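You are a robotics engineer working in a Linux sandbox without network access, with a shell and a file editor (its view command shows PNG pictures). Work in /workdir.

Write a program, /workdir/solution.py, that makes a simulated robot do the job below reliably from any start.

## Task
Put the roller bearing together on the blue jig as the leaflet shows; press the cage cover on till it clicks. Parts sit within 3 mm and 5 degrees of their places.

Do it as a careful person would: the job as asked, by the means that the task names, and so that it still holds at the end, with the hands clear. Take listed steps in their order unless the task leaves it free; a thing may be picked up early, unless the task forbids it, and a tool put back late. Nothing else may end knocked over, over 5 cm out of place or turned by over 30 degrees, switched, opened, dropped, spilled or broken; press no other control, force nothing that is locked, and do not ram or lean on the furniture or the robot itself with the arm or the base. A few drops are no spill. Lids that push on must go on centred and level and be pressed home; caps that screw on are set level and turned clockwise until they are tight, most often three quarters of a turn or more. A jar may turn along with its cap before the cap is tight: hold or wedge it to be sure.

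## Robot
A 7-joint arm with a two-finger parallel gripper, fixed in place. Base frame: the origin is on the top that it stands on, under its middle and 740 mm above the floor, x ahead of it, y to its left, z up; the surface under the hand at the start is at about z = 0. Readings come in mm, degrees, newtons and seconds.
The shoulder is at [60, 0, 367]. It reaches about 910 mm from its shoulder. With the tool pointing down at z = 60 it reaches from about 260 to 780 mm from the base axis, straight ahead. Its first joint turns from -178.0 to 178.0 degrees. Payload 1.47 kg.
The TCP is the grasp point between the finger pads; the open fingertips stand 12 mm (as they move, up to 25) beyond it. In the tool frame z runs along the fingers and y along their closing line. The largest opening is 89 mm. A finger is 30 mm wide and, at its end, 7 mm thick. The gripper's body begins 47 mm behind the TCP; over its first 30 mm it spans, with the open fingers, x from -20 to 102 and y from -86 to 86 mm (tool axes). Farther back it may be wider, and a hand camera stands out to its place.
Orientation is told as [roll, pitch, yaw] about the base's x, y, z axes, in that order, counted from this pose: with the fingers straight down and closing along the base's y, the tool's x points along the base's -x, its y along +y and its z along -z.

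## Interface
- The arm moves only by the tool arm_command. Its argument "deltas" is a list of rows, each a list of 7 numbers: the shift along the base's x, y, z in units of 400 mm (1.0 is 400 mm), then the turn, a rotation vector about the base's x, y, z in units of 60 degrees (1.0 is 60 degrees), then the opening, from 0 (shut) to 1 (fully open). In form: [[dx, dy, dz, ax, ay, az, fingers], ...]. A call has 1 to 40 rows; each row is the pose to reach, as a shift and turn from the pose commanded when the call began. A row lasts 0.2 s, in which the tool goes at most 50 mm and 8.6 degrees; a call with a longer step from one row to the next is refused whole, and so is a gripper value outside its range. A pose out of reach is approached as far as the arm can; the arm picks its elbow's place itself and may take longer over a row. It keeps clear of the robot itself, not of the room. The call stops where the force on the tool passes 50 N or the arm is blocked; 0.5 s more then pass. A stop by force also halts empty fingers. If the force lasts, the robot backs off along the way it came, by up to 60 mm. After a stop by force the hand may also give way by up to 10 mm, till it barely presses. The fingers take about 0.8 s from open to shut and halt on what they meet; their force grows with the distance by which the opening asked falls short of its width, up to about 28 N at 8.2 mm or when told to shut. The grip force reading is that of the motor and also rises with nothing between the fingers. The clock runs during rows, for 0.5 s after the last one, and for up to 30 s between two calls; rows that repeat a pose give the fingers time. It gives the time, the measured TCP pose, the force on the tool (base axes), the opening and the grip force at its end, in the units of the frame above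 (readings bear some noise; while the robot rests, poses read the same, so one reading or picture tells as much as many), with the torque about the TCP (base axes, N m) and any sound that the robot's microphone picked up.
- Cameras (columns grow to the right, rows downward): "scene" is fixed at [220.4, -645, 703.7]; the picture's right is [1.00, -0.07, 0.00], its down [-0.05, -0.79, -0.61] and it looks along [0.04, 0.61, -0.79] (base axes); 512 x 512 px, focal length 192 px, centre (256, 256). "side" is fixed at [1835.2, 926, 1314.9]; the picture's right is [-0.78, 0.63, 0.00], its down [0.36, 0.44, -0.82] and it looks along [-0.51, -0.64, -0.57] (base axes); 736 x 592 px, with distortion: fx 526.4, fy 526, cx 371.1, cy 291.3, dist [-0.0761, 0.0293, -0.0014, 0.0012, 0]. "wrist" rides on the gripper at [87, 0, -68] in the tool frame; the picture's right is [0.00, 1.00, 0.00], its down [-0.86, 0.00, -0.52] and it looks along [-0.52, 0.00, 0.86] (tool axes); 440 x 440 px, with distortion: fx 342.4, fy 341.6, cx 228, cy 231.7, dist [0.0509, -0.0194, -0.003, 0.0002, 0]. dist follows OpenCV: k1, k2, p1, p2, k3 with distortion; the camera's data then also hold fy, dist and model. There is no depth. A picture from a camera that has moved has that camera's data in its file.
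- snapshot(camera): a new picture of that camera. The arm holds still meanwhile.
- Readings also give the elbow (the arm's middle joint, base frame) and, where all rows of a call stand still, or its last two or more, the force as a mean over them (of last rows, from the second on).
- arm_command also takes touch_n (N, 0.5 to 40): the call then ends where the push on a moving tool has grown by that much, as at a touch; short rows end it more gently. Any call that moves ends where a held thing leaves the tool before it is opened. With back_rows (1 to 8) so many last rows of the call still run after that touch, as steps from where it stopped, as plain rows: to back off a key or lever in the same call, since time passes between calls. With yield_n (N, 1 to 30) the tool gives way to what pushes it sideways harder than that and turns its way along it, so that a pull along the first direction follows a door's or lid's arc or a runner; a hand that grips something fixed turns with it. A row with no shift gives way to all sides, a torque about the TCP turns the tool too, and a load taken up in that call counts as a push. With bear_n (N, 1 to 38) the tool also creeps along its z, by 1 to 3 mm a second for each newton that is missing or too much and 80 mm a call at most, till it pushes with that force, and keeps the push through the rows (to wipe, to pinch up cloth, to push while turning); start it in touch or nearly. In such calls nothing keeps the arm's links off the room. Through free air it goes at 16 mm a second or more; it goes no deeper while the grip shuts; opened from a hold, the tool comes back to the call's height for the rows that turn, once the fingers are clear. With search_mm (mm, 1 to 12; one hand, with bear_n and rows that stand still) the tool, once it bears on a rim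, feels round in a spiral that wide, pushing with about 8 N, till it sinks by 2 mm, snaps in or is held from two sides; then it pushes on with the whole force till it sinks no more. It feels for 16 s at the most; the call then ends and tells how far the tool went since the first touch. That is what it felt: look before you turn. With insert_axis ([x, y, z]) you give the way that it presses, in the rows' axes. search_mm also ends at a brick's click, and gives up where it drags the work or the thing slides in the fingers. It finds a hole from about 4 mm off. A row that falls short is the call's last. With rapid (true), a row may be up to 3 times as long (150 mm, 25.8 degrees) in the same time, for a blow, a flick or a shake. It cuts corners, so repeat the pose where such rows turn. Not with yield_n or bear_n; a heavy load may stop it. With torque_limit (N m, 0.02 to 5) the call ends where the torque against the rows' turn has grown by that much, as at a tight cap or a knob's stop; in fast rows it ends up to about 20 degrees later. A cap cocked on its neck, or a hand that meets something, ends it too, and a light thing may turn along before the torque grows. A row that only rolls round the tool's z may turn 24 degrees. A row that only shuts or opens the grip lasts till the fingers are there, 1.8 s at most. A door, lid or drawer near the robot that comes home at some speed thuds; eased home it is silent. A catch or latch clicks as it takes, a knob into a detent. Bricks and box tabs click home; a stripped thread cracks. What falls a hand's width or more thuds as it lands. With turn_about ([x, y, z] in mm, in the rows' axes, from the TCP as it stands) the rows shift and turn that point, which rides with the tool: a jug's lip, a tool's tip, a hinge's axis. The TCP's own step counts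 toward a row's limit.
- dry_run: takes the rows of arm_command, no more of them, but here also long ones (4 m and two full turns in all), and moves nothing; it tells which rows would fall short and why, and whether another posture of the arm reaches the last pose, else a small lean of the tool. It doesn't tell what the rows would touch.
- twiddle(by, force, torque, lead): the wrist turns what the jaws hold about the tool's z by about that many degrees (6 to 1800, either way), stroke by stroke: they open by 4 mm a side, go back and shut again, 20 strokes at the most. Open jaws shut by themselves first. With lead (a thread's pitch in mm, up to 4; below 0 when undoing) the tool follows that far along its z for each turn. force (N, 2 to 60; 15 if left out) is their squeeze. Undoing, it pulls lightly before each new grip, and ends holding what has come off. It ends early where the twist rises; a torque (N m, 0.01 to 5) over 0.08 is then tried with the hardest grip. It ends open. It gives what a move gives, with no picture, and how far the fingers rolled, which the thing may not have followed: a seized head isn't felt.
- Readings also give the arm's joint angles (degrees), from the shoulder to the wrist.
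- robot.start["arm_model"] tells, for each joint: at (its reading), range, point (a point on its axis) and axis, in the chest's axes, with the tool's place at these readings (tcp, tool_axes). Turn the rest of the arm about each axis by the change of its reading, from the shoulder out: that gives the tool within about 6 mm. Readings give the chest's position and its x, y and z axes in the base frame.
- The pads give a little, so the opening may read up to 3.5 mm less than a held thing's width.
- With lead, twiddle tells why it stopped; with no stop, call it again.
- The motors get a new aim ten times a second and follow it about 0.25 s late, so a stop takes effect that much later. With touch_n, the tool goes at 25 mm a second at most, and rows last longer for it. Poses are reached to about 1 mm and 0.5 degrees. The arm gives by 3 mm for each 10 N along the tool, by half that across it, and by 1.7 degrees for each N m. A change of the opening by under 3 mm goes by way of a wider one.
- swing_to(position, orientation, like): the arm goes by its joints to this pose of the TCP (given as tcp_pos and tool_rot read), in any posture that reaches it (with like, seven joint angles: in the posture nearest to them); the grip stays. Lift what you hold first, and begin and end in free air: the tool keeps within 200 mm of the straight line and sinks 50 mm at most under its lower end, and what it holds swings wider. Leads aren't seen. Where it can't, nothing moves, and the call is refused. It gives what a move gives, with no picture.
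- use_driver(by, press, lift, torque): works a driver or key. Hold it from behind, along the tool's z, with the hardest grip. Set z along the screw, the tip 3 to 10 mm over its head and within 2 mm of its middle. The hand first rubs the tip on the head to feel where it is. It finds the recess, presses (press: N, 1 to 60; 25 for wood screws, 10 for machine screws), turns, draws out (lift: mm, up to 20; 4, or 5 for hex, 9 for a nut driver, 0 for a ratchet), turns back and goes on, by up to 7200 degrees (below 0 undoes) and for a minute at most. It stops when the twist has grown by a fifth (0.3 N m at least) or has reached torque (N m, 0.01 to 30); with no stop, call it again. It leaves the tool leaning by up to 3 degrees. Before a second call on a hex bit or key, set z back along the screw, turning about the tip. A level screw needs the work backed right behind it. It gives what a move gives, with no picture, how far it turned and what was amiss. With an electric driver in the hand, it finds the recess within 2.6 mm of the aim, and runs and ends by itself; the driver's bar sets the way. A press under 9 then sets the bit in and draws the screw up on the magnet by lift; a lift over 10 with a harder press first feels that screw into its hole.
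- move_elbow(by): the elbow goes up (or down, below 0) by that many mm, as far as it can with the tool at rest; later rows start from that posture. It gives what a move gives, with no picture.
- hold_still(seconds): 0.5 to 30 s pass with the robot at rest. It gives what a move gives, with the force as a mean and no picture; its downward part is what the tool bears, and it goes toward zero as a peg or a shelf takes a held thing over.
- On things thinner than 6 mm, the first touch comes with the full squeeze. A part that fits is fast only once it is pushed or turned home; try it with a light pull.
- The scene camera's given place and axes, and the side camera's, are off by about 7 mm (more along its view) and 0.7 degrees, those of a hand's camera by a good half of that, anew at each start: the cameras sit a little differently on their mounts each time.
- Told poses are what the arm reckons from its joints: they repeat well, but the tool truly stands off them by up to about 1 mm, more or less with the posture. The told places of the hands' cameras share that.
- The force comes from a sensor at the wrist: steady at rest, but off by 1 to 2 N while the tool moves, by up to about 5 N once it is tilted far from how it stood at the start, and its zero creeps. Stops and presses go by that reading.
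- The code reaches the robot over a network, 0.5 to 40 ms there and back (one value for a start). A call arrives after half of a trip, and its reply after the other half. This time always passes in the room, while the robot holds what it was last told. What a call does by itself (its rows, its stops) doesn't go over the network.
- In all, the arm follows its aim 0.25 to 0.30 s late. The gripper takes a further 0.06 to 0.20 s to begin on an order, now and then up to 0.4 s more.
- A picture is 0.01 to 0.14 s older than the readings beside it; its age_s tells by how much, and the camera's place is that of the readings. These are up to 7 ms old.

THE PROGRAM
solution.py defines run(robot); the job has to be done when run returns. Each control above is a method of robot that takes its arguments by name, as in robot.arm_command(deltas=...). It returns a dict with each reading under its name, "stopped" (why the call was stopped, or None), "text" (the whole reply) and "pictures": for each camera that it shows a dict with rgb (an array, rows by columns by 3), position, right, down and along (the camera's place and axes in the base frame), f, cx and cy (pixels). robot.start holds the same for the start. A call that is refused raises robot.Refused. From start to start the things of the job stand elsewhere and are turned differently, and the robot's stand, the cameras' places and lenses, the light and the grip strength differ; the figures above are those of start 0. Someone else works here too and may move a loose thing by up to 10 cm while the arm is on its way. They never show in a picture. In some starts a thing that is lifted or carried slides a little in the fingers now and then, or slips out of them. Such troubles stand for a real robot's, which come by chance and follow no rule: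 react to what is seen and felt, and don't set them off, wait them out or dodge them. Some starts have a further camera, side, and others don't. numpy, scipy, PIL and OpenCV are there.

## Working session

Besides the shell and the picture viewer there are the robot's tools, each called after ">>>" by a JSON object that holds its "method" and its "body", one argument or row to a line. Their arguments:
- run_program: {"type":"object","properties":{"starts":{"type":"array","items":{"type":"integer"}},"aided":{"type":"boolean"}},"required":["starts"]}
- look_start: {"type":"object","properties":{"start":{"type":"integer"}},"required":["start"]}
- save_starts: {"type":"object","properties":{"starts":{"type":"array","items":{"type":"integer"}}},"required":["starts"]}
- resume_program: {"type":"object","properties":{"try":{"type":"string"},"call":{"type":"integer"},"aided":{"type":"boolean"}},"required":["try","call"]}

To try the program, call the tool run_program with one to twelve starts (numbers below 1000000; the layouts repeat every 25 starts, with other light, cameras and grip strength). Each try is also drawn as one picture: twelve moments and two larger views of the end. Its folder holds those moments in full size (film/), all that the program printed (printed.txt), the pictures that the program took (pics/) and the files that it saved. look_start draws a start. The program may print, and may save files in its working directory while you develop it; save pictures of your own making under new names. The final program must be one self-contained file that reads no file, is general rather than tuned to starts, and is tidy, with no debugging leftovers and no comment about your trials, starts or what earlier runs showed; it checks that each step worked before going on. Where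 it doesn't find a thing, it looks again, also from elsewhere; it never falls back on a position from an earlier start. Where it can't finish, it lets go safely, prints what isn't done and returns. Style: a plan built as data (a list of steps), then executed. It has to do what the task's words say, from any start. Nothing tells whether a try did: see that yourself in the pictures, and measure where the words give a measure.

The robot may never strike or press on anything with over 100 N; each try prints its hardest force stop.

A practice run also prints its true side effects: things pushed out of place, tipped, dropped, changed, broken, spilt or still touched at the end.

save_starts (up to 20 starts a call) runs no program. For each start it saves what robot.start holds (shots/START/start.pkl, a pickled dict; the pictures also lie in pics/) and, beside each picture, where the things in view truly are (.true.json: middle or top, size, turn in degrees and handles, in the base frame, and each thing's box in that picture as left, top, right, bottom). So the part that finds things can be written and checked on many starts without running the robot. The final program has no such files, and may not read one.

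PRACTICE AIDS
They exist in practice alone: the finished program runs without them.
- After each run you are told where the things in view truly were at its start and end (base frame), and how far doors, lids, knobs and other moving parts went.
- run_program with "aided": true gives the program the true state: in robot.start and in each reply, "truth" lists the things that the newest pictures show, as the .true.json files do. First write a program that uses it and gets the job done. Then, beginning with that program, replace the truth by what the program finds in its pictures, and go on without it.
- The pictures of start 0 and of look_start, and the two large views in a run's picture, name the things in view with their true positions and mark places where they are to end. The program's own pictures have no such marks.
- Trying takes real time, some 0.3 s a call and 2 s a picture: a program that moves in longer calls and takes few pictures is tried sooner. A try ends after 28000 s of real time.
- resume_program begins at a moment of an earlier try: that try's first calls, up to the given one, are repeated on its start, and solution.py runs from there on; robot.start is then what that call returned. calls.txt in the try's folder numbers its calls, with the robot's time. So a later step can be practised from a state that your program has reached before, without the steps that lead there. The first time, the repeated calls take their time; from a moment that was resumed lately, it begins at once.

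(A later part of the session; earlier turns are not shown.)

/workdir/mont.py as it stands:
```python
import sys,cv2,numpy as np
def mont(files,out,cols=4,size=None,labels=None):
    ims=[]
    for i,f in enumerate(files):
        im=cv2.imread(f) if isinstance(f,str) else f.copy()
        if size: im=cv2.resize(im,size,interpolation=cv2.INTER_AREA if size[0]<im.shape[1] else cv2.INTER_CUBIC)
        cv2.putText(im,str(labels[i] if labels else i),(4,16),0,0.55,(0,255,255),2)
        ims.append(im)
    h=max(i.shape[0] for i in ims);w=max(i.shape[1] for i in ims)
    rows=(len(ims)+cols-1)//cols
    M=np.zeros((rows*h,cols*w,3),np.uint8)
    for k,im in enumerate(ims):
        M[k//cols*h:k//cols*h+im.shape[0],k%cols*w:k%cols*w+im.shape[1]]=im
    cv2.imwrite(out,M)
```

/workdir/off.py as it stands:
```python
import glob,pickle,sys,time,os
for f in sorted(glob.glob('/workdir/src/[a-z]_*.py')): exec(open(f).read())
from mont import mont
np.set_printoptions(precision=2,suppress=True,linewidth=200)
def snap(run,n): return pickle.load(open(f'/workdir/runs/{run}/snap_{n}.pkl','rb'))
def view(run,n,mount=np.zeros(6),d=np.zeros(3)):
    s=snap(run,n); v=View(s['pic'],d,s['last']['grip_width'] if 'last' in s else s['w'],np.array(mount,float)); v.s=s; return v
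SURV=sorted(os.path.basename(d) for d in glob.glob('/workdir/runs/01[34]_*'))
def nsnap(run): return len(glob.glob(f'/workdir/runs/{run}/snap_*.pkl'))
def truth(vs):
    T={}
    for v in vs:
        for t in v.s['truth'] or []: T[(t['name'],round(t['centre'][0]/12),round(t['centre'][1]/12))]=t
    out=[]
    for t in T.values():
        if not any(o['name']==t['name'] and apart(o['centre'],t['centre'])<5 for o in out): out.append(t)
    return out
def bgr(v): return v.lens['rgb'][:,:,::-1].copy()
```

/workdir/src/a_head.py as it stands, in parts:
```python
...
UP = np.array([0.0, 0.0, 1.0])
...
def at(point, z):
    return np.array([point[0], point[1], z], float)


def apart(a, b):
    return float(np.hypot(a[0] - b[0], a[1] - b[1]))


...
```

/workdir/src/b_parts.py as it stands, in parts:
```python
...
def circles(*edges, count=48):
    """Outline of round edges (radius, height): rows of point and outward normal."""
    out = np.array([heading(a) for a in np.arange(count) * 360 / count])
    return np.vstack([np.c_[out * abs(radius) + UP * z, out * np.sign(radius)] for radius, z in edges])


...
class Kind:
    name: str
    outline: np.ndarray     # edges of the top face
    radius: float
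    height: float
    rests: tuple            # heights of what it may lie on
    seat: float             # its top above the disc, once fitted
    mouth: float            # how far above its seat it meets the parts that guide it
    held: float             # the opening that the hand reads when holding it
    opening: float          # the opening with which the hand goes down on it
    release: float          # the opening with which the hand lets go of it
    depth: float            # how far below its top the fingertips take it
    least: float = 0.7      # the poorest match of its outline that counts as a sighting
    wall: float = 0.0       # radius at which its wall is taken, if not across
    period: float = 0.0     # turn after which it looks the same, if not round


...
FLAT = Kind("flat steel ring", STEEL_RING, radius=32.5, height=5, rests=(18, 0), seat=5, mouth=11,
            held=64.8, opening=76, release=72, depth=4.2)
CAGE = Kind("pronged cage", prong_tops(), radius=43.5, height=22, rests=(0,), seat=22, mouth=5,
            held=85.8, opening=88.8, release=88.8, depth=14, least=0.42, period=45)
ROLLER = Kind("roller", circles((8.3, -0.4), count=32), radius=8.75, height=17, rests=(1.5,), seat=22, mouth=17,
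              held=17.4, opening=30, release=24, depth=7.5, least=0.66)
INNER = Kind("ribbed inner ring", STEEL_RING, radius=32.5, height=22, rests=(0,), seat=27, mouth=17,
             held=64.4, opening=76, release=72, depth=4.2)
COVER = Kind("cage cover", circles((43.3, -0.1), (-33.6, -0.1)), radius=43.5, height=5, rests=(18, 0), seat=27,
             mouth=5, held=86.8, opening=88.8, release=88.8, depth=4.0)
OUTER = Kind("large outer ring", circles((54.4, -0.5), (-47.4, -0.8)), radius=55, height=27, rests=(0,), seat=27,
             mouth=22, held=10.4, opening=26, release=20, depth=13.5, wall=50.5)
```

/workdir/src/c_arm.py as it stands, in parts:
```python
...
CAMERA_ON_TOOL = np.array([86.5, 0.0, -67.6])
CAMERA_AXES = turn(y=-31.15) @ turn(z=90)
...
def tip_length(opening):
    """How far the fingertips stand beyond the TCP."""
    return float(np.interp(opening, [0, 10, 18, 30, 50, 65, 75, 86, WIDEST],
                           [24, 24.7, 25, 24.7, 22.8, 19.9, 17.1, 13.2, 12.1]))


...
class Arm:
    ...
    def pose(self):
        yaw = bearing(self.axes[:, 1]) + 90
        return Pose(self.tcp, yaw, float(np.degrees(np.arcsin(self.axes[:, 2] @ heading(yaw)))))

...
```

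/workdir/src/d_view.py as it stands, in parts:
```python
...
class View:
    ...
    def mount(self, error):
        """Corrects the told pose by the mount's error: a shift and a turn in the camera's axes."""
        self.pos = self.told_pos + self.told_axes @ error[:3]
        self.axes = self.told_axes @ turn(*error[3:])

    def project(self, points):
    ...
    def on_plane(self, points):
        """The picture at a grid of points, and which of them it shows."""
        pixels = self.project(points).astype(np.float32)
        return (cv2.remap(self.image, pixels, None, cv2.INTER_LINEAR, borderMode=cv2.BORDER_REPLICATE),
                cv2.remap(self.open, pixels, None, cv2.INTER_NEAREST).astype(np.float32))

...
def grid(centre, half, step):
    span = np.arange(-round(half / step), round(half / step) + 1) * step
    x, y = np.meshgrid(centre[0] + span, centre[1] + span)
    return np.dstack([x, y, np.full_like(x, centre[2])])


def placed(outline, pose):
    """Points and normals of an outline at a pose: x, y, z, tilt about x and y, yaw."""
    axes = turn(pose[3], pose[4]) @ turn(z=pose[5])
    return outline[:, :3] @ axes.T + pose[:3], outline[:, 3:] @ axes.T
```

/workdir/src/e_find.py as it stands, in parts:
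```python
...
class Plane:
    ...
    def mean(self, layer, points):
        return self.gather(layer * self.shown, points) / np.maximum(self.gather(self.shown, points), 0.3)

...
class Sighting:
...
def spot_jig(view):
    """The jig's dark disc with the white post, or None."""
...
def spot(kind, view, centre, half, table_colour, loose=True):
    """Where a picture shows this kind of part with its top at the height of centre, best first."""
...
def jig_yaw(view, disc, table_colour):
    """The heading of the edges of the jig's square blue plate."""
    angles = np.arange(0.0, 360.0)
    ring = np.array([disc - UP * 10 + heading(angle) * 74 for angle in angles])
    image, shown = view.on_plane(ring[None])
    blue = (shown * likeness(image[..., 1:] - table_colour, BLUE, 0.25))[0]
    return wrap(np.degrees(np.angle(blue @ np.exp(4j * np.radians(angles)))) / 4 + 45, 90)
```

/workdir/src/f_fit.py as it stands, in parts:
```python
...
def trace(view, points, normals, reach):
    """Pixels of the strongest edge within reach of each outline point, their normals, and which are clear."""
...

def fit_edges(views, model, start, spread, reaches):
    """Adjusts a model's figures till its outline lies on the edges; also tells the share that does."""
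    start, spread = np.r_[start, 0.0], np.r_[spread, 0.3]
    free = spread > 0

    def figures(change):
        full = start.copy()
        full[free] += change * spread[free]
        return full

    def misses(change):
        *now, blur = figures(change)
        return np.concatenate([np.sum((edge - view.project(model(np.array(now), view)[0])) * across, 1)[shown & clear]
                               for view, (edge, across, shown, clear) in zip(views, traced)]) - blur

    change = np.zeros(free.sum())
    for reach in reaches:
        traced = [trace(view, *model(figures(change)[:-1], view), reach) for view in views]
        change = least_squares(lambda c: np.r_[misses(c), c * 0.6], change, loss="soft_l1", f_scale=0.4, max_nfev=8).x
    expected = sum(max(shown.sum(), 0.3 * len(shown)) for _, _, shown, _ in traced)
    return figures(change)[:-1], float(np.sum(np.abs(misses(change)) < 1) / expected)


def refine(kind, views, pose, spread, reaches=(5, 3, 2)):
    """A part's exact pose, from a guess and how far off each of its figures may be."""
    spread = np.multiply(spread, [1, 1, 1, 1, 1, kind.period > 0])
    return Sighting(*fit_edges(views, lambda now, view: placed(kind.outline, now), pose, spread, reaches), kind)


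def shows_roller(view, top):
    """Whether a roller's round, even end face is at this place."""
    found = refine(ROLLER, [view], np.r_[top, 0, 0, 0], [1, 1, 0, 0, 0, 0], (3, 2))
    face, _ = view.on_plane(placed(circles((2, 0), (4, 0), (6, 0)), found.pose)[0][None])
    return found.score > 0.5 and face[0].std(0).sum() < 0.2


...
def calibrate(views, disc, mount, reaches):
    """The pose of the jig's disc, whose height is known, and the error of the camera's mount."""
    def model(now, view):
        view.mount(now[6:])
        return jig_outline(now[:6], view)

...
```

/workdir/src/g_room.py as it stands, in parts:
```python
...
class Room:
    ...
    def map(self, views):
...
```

```bash
cd /workdir; cat >> off.py <<'E'
def runcal(run,z=None,verbose=True):
    vs=[view(run,n) for n in range(1,32)]
    d=np.mean([v.told_pos-v.s['last']['tcp_pos']-v.tool_axes@CAMERA_ON_TOOL for v in vs],0)
    vs=[view(run,n,d=d) for n in range(22,32)]
    j=spot_jig(vs[0]); im,sh=vs[0].on_plane(grid(at(j.top,0),200,4)); tc=np.median(im[sh>0],0)[1:]
    j,m=calibrate(vs,np.r_[j.pose[:5],jig_yaw(vs[0],j.top,tc)],np.zeros(6),(24,12,6,3))
    import re
    L=[l for l in open(f'/workdir/runs/{run}/printed.txt') if "{'touch_n': 3}" in l]
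    z=float(re.findall(r'\[([^\]]*)\]',L[-1])[0].split()[2])-24-11
    j.pose[2]=z; j,m=calibrate(vs,j.pose,m,(4,2,2))
    if verbose:
        print(run,'d',d,'jig',j.pose,round(j.score,2),'mount',m)
        for v in vs:
            v.mount(m); x,s=fit_edges([v],jig_outline,j.pose,[2,2,2,0,0,1],(4,2,2)); print('  ',(x-j.pose)[[0,1,2,5]],round(s,2),v.s['last']['joint angles'])
    return d,j.pose,m,tc
E
python - <<'E'
from off import *
for r in('015_start1','015_start0','015_start17'): runcal(r)
vs=[view('008_start1',f'c{k}') for k in range(20)]
print(np.mean([v.told_pos-v.s['tcp']-v.told_axes@CAMERA_AXES.T@CAMERA_ON_TOOL for v in vs],0), vs[9].s['q'])
E
```

```text
015_start1 d [ 0.65 -0.8   0.49] jig [ 450.45 -240.79   23.1     0.      0.      0.08] 0.93 mount [-6.15  2.79  1.   -0.03  0.05  0.14]
   [ 0.15 -0.14  0.88 -0.  ] 1.0 [-15.5, 4.5, -17.1, 132.5, 1.8, 43.1, -1.1]
   [ 0.57 -0.07  0.43  0.19] 0.92 [-13.0, 20.6, -12.7, 122.6, 7.3, 37.4, 1.4]
   [-0.18  0.06 -0.2  -0.12] 1.0 [-20.9, 7.1, -19.0, 142.0, 4.7, 31.6, -11.2]
   [ 0.16  0.05 -0.14  0.06] 0.99 [-6.3, 25.2, -23.5, 130.0, 21.2, 28.4, 65.6]
   [-0.25  0.34  0.24  0.02] 0.95 [9.9, 28.2, -41.4, 126.4, 31.9, 36.5, 137.8]
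   [ 0.23  0.46 -0.44  0.07] 0.94 [-3.4, 18.1, -31.2, 129.3, 16.2, 35.8, 65.7]
   [ 0.18  0.24  0.94 -0.14] 0.98 [-31.2, 19.1, -2.4, 130.9, 1.9, 30.1, -82.5]
   [-0.29  0.06  0.68 -0.06] 0.96 [-45.9, 25.0, 12.3, 127.8, -10.9, 28.2, -152.6]
   [ 0.01  0.08  0.81 -0.25] 0.98 [-35.6, 9.9, 0.1, 137.8, -0.2, 32.2, -82.9]
   [ 0.1  -0.19  0.24  0.06] 0.96 [-20.8, 27.8, -10.5, 129.3, 12.3, 24.0, -9.1]
015_start0 d [ 0.9  -0.5   0.57] jig [502.05 133.79  22.4    0.     0.   -45.07] 0.95 mount [-0.44 -2.91 -3.05 -0.27 -0.32  0.08]
   [0.23 0.03 1.27 0.02] 0.98 [8.8, 4.3, 7.7, 132.5, -0.8, 43.4, 0.6]
   [ 0.71  0.86  1.15 -0.12] 0.91 [14.3, 20.0, 9.4, 123.2, -5.2, 36.9, 10.7]
   [ 0.23 -0.48  1.21  0.1 ] 0.99 [2.9, 6.2, 5.6, 142.9, -0.8, 30.7, -7.4]
   [ 0.04 -0.07  0.36 -0.  ] 0.99 [21.4, 22.8, -3.4, 130.9, 3.7, 26.7, 78.1]
   [-0.23 -0.23  0.26  0.13] 0.95 [38.0, 21.9, -20.4, 128.4, 13.8, 31.7, 150.8]
   [ 0.11 -0.31  0.32 -0.14] 0.99 [23.3, 15.7, -8.9, 129.3, 3.8, 35.5, 75.1]
   [0.05 0.18 0.43 0.05] 0.98 [-2.8, 19.9, 17.3, 131.0, -10.8, 30.5, -73.6]
   [-0.13  0.06  0.58  0.05] 0.98 [-15.3, 28.2, 29.9, 127.5, -27.3, 30.4, -140.8]
   [-0.08  0.02  0.51  0.01] 0.99 [-9.6, 10.5, 22.5, 138.1, -7.5, 32.4, -77.8]
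   [ 0.08  0.17  0.12 -0.04] 0.98 [11.0, 27.1, 5.0, 129.9, -5.2, 23.1, 3.7]
015_start17 d [ 0.63 -0.03  0.45] jig [558.97 148.54  22.7    0.     0.   -44.95] 0.94 mount [ 1.4  -0.44  0.3   0.35 -0.25 -0.03]
   [ 0.12  0.12  0.21 -0.02] 0.99 [8.7, 13.8, 8.1, 120.0, -3.0, 46.4, 2.6]
   [-0.03 -0.2  -0.04  0.26] 0.91 [14.8, 29.1, 8.7, 108.6, -6.0, 42.6, 10.3]
   [-0.06 -0.09 -0.19  0.01] 0.99 [2.9, 15.2, 6.7, 130.2, -2.8, 34.6, -5.1]
   [ 0.1   0.19 -0.02 -0.01] 0.99 [23.6, 30.8, -6.0, 117.0, 6.2, 32.6, 76.4]
   [-0.13 -0.04  0.37 -0.11] 0.99 [39.2, 31.1, -23.0, 114.4, 19.2, 38.1, 147.2]
   [-0.16  0.65 -0.63 -0.11] 0.96 [24.0, 24.7, -10.0, 115.6, 6.2, 40.4, 73.7]
   [ 0.03  0.22  0.6  -0.14] 0.93 [-3.7, 28.6, 19.6, 117.6, -15.7, 35.8, -70.1]
   [-0.   -0.16 -0.56  0.02] 0.91 [-15.0, 37.9, 32.7, 112.7, -32.5, 38.9, -138.4]
   [-0.15  0.16  0.33 -0.23] 0.92 [-9.7, 20.0, 23.6, 125.1, -13.0, 36.8, -73.5]
   [ 0.06 -0.13  0.04  0.01] 0.98 [11.4, 34.4, 5.0, 116.7, -5.2, 29.1, 3.7]
[ 0.64 -0.78  0.55] [94.6, -37.9, -128.0, 127.7, -51.0, 38.6, 35.6]
```

```bash
cd /workdir; cat >> off.py <<'E'
def overlay(v,items,scale=2,crop=None):
    im=cv2.resize(bgr(v),None,fx=scale,fy=scale,interpolation=cv2.INTER_CUBIC)
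    for o,p,col in items:
        for q in v.project(placed(o,p)[0]): cv2.circle(im,tuple(((q+.5)*scale-.5).round().astype(int)),1,col,-1)
    if crop:
        c=(v.project(items[0][1][None,:3])[0]*scale).astype(int); h=crop*scale//2; im=cv2.getRectSubPix(im,(2*h,2*h),tuple(map(float,c)))
    return im
E
cat > t10.py <<'E'
from off import *
run='015_start0'; d,J,M,tc=runcal(run,verbose=False); V=lambda n:view(run,n,M,d)
ims=[]
for n in (42,46,50,54,62,68,74,80):
    a,b,c=V(n-2),V(n-1),V(n)
    p=b.tcp+b.tool_axes[:,2]*45; s=spot(ROLLER,a,at(p,18),25,tc)
    if not s: print(n,'no'); continue
    fa=refine(ROLLER,[a],s[0].pose,[3,3,0,0,0,0]); fb=refine(ROLLER,[b],s[0].pose,[3,3,0,0,0,0]); f=refine(ROLLER,[a,b],s[0].pose,[3,3,2.5,0,0,0])
    T=[t for t in a.s['truth'] if apart(t['centre'],f.top)<8][0]
    h=refine(ROLLER,[c],np.r_[c.tcp+c.tool_axes[:,2]*17.5,0,0,0],[2,2,0,0,0,0])
    print(n,T['centre'],'a',fa.top,'b',fb.top,'joint',f.top,'in hand',(h.top-c.tcp)@c.tool_axes)
    if n in(42,54,68): ims+=[overlay(a,[(ROLLER.outline,f.pose,(0,0,255))],5,90),overlay(b,[(ROLLER.outline,f.pose,(0,0,255))],5,90),overlay(c,[(ROLLER.outline,h.pose,(0,0,255))],3,150)]
mont(ims,'v/a.png',3,size=(450,450))
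E
python t10.py;  grep -v '^$' runs/015_start0/printed.txt | grep -B3 -A0 'hold roller' | grep -o 'snap.*\|hold.*' | paste - -
```

```text
42 [596.0, 303.0, 13.0] a [595.31 302.38  18.  ] b [594.33 301.76  18.  ] joint [596.81 303.23  21.64] in hand [-0.    0.33 17.5 ]
46 [399.0, 187.0, 9.0] a [399.4 187.6  18. ] b [399.23 187.02  18.  ] joint [399.64 187.58  18.4 ] in hand [ 1.3   0.36 17.5 ]
50 [443.0, 249.0, 9.0] a [444.32 249.48  18.  ] b [444.49 249.47  18.  ] joint [444.24 249.4   17.71] in hand [-0.17  0.4  17.5 ]
54 [579.0, 61.0, 9.0] a [580.02  59.96  18.  ] b [579.91  60.02  18.  ] joint [580.08  59.88  18.29] in hand [-1.28  0.36 17.5 ]
62 [615.0, 38.0, 9.0] a [615.39  38.12  18.  ] b [614.99  37.6   18.  ] joint [615.62  38.05  18.57] in hand [-0.74  0.37 17.5 ]
68 [631.0, 100.0, 9.0] a [631.79 100.41  18.  ] b [631.3   99.73  18.  ] joint [632.21 100.57  19.09] in hand [ 1.63  0.41 17.51]
74 [571.0, 361.0, 9.0] a [571.46 361.04  18.  ] b [571.73 361.32  18.  ] joint [571.08 360.76  16.91] in hand [-0.26  0.28 17.5 ]
80 [631.0, 100.0, 9.0] a [631.97 100.27  18.  ] b [631.24  99.38  18.  ] joint [632.69 100.57  19.79] in hand [ 1.84  0.35 17.5 ]
snap 42	hold roller [-1.25  0.37  0.01] [0. 0.] 0.0 1.0
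snap 46	hold roller [ 0.52  0.33 -0.  ] [0. 0.] 0.0 1.0
snap 50	hold roller [0.23 0.36 0.  ] [0. 0.] 0.0 1.0
snap 54	hold roller [-1.37  0.39  0.  ] [0. 0.] 0.0 1.0
snap 55	hold roller [-1.64  0.14  0.01] [0. 0.] 0.0 0.65
snap 58	hold roller [0.4  0.37 0.  ] [0. 0.] 0.0 1.0
snap 62	hold roller [-0.41  0.48  0.  ] [0. 0.] 0.0 1.0
snap 68	hold roller [1.14 0.33 0.  ] [0. 0.] 0.0 1.0
snap 74	hold roller [0.04 0.38 0.  ] [0. 0.] 0.0 1.0
snap 80	hold roller [ 0.73  0.33 -0.  ] [0. 0.] 0.0 1.0
```

View /workdir/v/a.png

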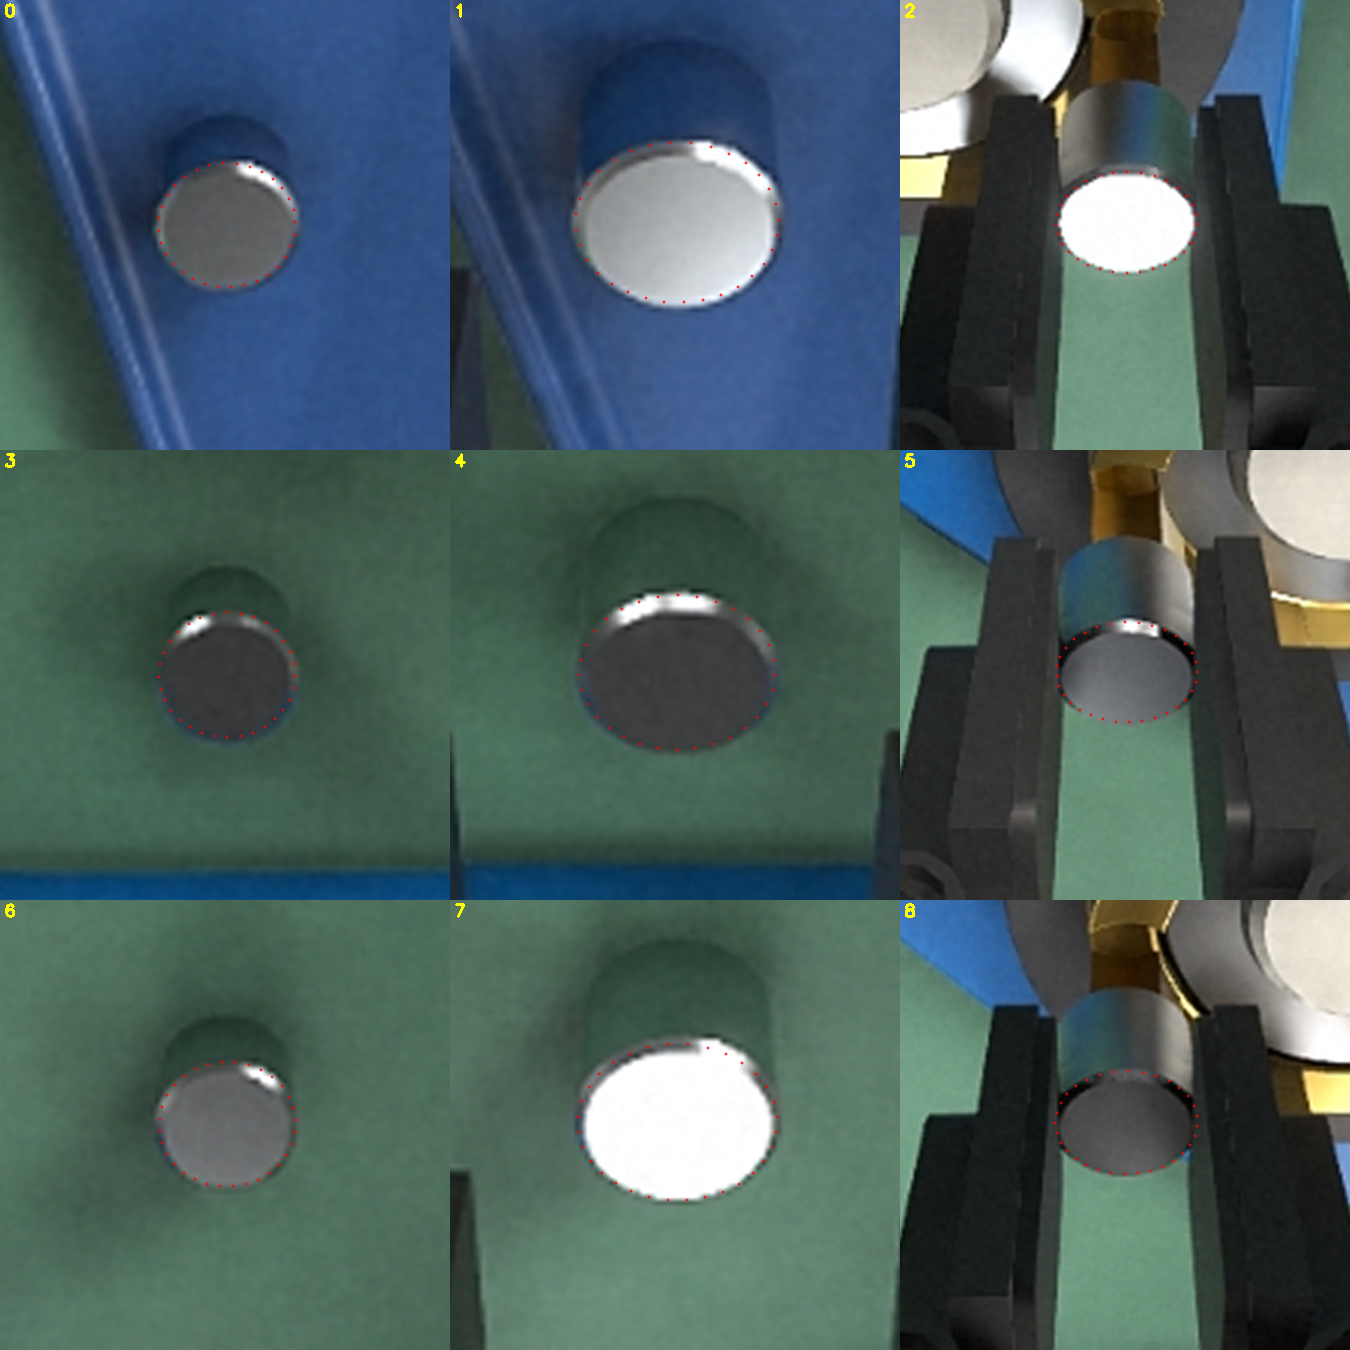

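```bash
cd /workdir; python - <<'E'
p='/workdir/src/f_fit.py'; s=open(p).read()
old=s[s.index("def fit_edges("):s.index("def shows_roller")]
s=s.replace(old,'''def fit_edges(views, model, start, spread, reaches, bevel=0.0):
    """Adjusts a model's figures till its outline lies on the edges; also tells the share that does.

    Where a bevel shows as two edges, either may be the stronger, so such points count for less.
    """
    start, spread = np.r_[start, 0.0], np.r_[spread, 0.15]
    free = spread > 0

    def figures(change):
        full = start.copy()
        full[free] += change * spread[free]
        return full

    def misses(change):
        *now, blur = figures(change)
        return np.concatenate([np.sum((edge - view.project(model(np.array(now), view)[0])) * across, 1) - blur
                               for view, (edge, across, _, _) in zip(views, traced)])

    change = np.zeros(free.sum())
    for reach in reaches:
        traced, doubt = [], []
        for view in views:
            points, normals = model(figures(change)[:-1], view)
            traced.append(trace(view, points, normals, reach))
            width = view.project(points + bevel * (normals - UP)) - view.project(points)
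            doubt.append(np.abs(np.sum(width * traced[-1][1], 1)))
        shown, clear = (np.concatenate([one[k] for one in traced]) for k in (2, 3))
        doubt = np.concatenate(doubt)
        weight = shown * clear / (1 + doubt ** 2)
        change = least_squares(lambda c: np.r_[misses(c) * weight, c * 0.4], change,
                               loss="soft_l1", f_scale=0.4, max_nfev=12).x
    hits = shown & clear & (np.abs(misses(change)) < 1 + doubt / 2)
    return figures(change)[:-1], float(hits.sum() / max(shown.sum(), 0.3 * len(shown)))


def refine(kind, views, pose, spread, reaches=(5, 3, 3)):
    """A part's exact pose, from a guess and how far off each of its figures may be."""
    spread = np.multiply(spread, [1, 1, 1, 1, 1, kind.period > 0])
    found = fit_edges(views, lambda now, view: placed(kind.outline, now), pose, spread, reaches, kind.bevel)
    return Sighting(*found, kind)


''')
open(p,'w').write(s)
p='/workdir/src/b_parts.py'; s=open(p).read()
s=s.replace("    least: float = 0.7 ","    bevel: float = 0.0      # width of the bevel on its edges\n    least: float = 0.7 ")
s=s.replace("circles((8.3, -0.4), count=32)","circles((8.25, -0.5), count=40)").replace("depth=7.5, least","depth=7.5, bevel=1.0, least").replace("release=72, depth=4.2)","release=72, depth=4.2, bevel=0.8)").replace("depth=13.5, wall","depth=13.5, bevel=1.4, wall")
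open(p,'w').write(s)
E
python t10.py; cat > t11.py <<'E'
from off import *
run='015_start0'; d,J,M,tc=runcal(run,verbose=False); V=lambda n:view(run,n,M,d)
ims=[]
for k,n,z,o in ((FLAT,32,23.4,0),(INNER,82,22.4,0),(COVER,94,23.4,0),(OUTER,98,27.4,1)):
    a,b,c=V(n),V(n+1),V(n+2)
    T=min([t for t in a.s['truth'] if t['name']==k.name],key=lambda t:apart(t['centre'],b.tcp)); p=at(T['centre'],z)
    print(k.name,p,[(s.top,round(s.score,2)) for v in (a,b) for s in spot(k,v,p,8,tc)])
    f=refine(k,[a,b],np.r_[p,0,0,0],[3,3,2.5,0,0,0]); print('  ',f.pose,f.score)
    h=refine(k,[c],np.r_[c.tcp+c.tool_axes[:,2]*(tip_length(k.held)-k.depth),0,0,0],[2,2,2,2,2,0]);print('  ',(h.top-c.tcp)@c.tool_axes,h.pose[3:5],h.score,tip_length(k.held)-k.depth)
    ims+=[overlay(a,[(k.outline,f.pose,(0,0,255))],3,220),overlay(b,[(k.outline,f.pose,(0,0,255))],3,300),overlay(c,[(k.outline,h.pose,(0,0,255))],3,330)]
mont(ims[:6]+ims[9:11],'v/a.png',3,size=(640,640))
E
python t11.py
```

```text
42 [596.0, 303.0, 13.0] a [594.99 302.33  18.  ] b [593.56 301.24  18.  ] joint [596.8  303.25  22.22] in hand [ 0.09  0.37 17.5 ]
46 [399.0, 187.0, 9.0] a [399.2  187.48  18.  ] b [399.29 187.2   18.  ] joint [399.34 187.4   18.15] in hand [ 0.85  0.36 17.5 ]
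50 [443.0, 249.0, 9.0] a [444.13 249.38  18.  ] b [443.98 249.12  18.  ] joint [444.41 249.44  18.57] in hand [-0.71  0.37 17.5 ]
54 [579.0, 61.0, 9.0] a [579.92  60.1   18.  ] b [579.64  60.38  18.  ] joint [580.34  59.69  19.13] in hand [-1.78  0.4  17.5 ]
62 [615.0, 38.0, 9.0] a [615.11  38.01  18.  ] b [615.22  37.75  18.  ] joint [615.14  37.82  17.92] in hand [-0.48  0.26 17.5 ]
68 [631.0, 100.0, 9.0] a [631.61 100.24  18.  ] b [631.41  99.89  18.  ] joint [631.91 100.36  18.75] in hand [ 1.15  0.27 17.5 ]
74 [571.0, 361.0, 9.0] a [571.33 360.95  18.  ] b [571.3  360.95  18.  ] joint [571.28 360.92  17.9 ] in hand [-0.89  0.34 17.49]
80 [631.0, 100.0, 9.0] a [631.8  100.08  18.  ] b [631.38  99.54  18.  ] joint [632.44 100.38  19.54] in hand [ 1.43  0.2  17.5 ]
flat steel ring [342.   58.   23.4] [(array([342.61,  57.39,  23.4 ]), np.float32(0.93)), (array([342.83,  56.75,  23.4 ]), np.float32(0.91))]
   [342.61  57.11  23.7    0.     0.     0.  ] 0.9739583333333334
   [-0.71  0.49 15.83] [-0.1  -0.05] 0.9285714285714286 15.738666666666667
ribbed inner ring [472.  -74.   22.4] [(array([473.23, -75.23,  22.4 ]), np.float32(0.92)), (array([472.83, -75.25,  22.4 ]), np.float32(0.84))]
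   [472.82 -74.95  23.09   0.     0.     0.  ] 0.9322916666666666
   [ 0.81  0.39 13.85] [ 0.43 -0.35] 0.927710843373494 15.815999999999999
cage cover [330.  181.   23.4] []
   [330.95 180.59  23.69   0.     0.     0.  ] 0.1164021164021164
   [0.07 0.58 8.35] [-0.42 -0.4 ] 0.7176470588235294 8.885714285714286
large outer ring [ 429.  -281.    27.4] [(array([ 429.  , -282.86,   27.4 ]), np.float32(0.9))]
   [ 428.14 -281.12   26.86    0.      0.      0.  ] 0.9869281045751634
   [-0.08  0.32 11.25] [0.03 0.09] 0.21739130434782608 11.215
```

View /workdir/v/a.png

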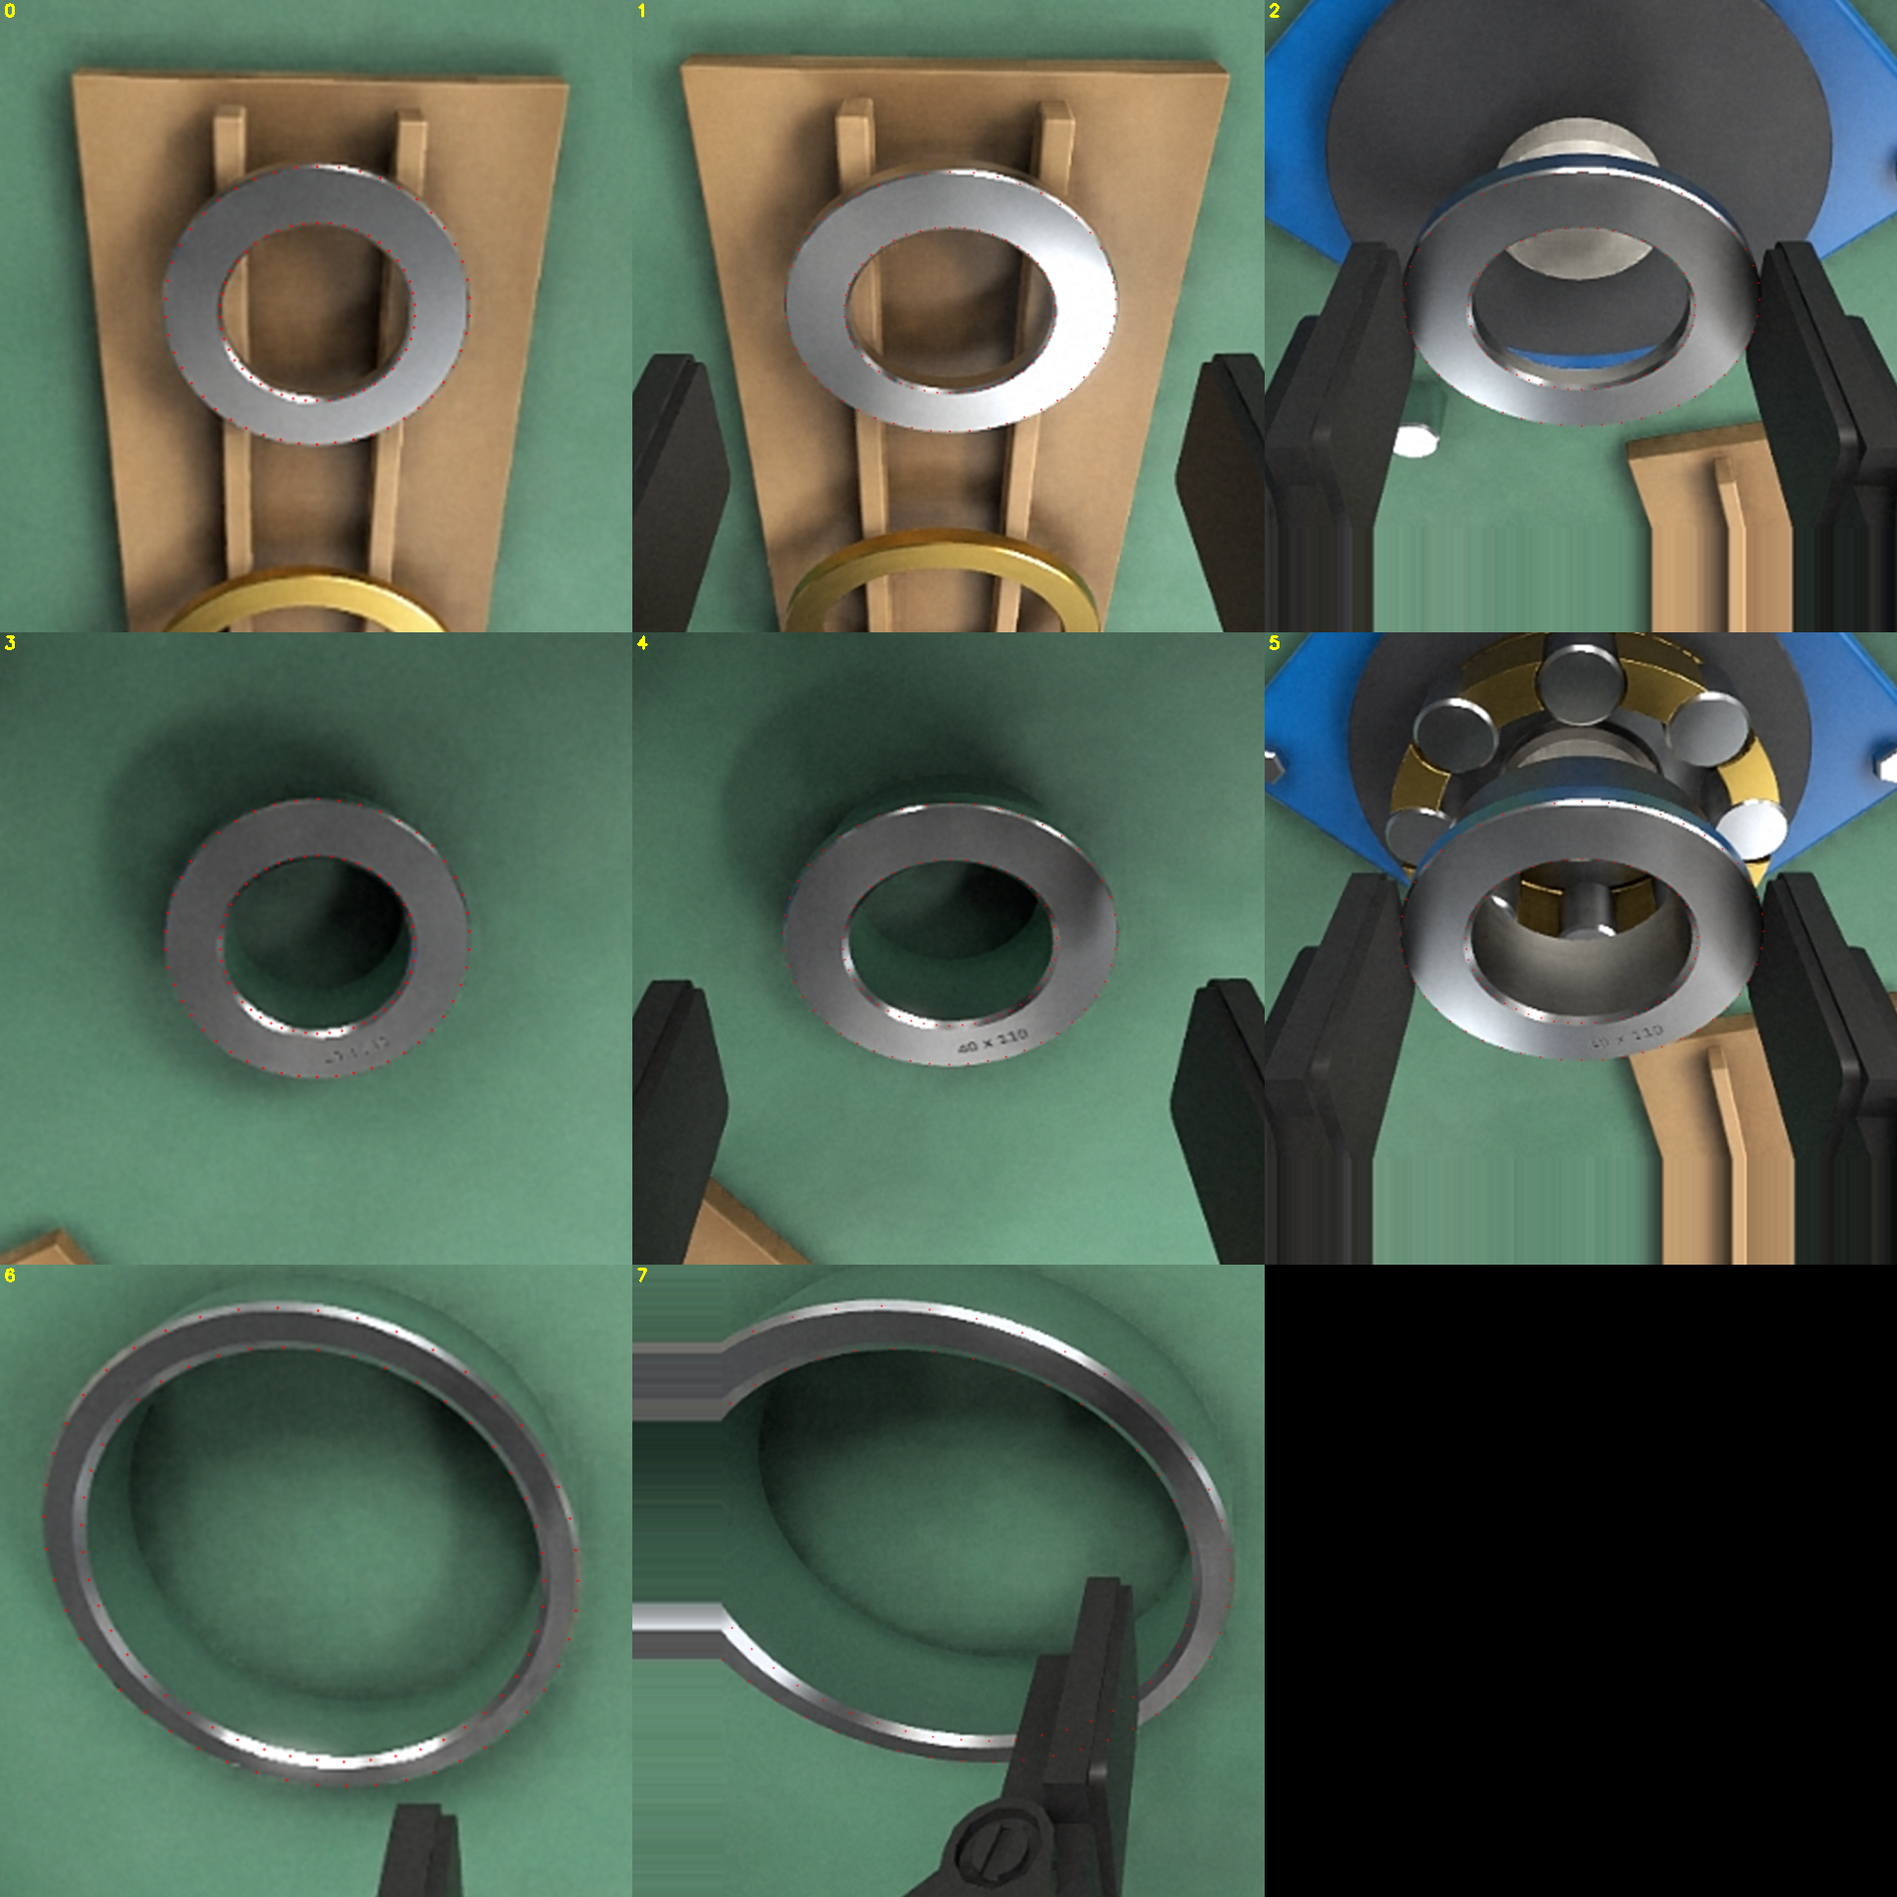

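```bash
cd /workdir; ls; ls src; wc -l src/*; cat mk.sh
```

```text
__pycache__
body.py
cal0.py
cal1.py
chk1.py
dim0.py
exp2lib.py
explib.py
mk.sh
mont.py
o0.txt
o1.txt
off.py
pics
pr.sh
runs
shots
solution.py
src
start0
summ.py
surv.pkl
sv.py
t1.py
t10.py
t11.py
t2.py
t3.py
t4.py
t5.py
t6.py
t7.py
t8.py
t9.py
tri.py
v
vis0.py
a_head.py
b_parts.py
c_arm.py
d_view.py
dev.py
e_find.py
f_fit.py
g_room.py
h_hand.py
i_job.py
   52 src/a_head.py
   61 src/b_parts.py
  174 src/c_arm.py
   67 src/d_view.py
   33 src/dev.py
   95 src/e_find.py
   91 src/f_fit.py
  123 src/g_room.py
  210 src/h_hand.py
  227 src/i_job.py
 1133 total
#!/bin/bash
# mk.sh [final|body]
cd /workdir
if [ "$1" = final ]; then cat src/[a-z]_*.py > solution.py
elif [ "$1" = body ]; then cat src/[a-z]_*.py body.py src/dev.py > solution.py
else cat src/[a-z]_*.py src/dev.py > solution.py; fi
python -m py_compile solution.py && wc -l solution.py
```

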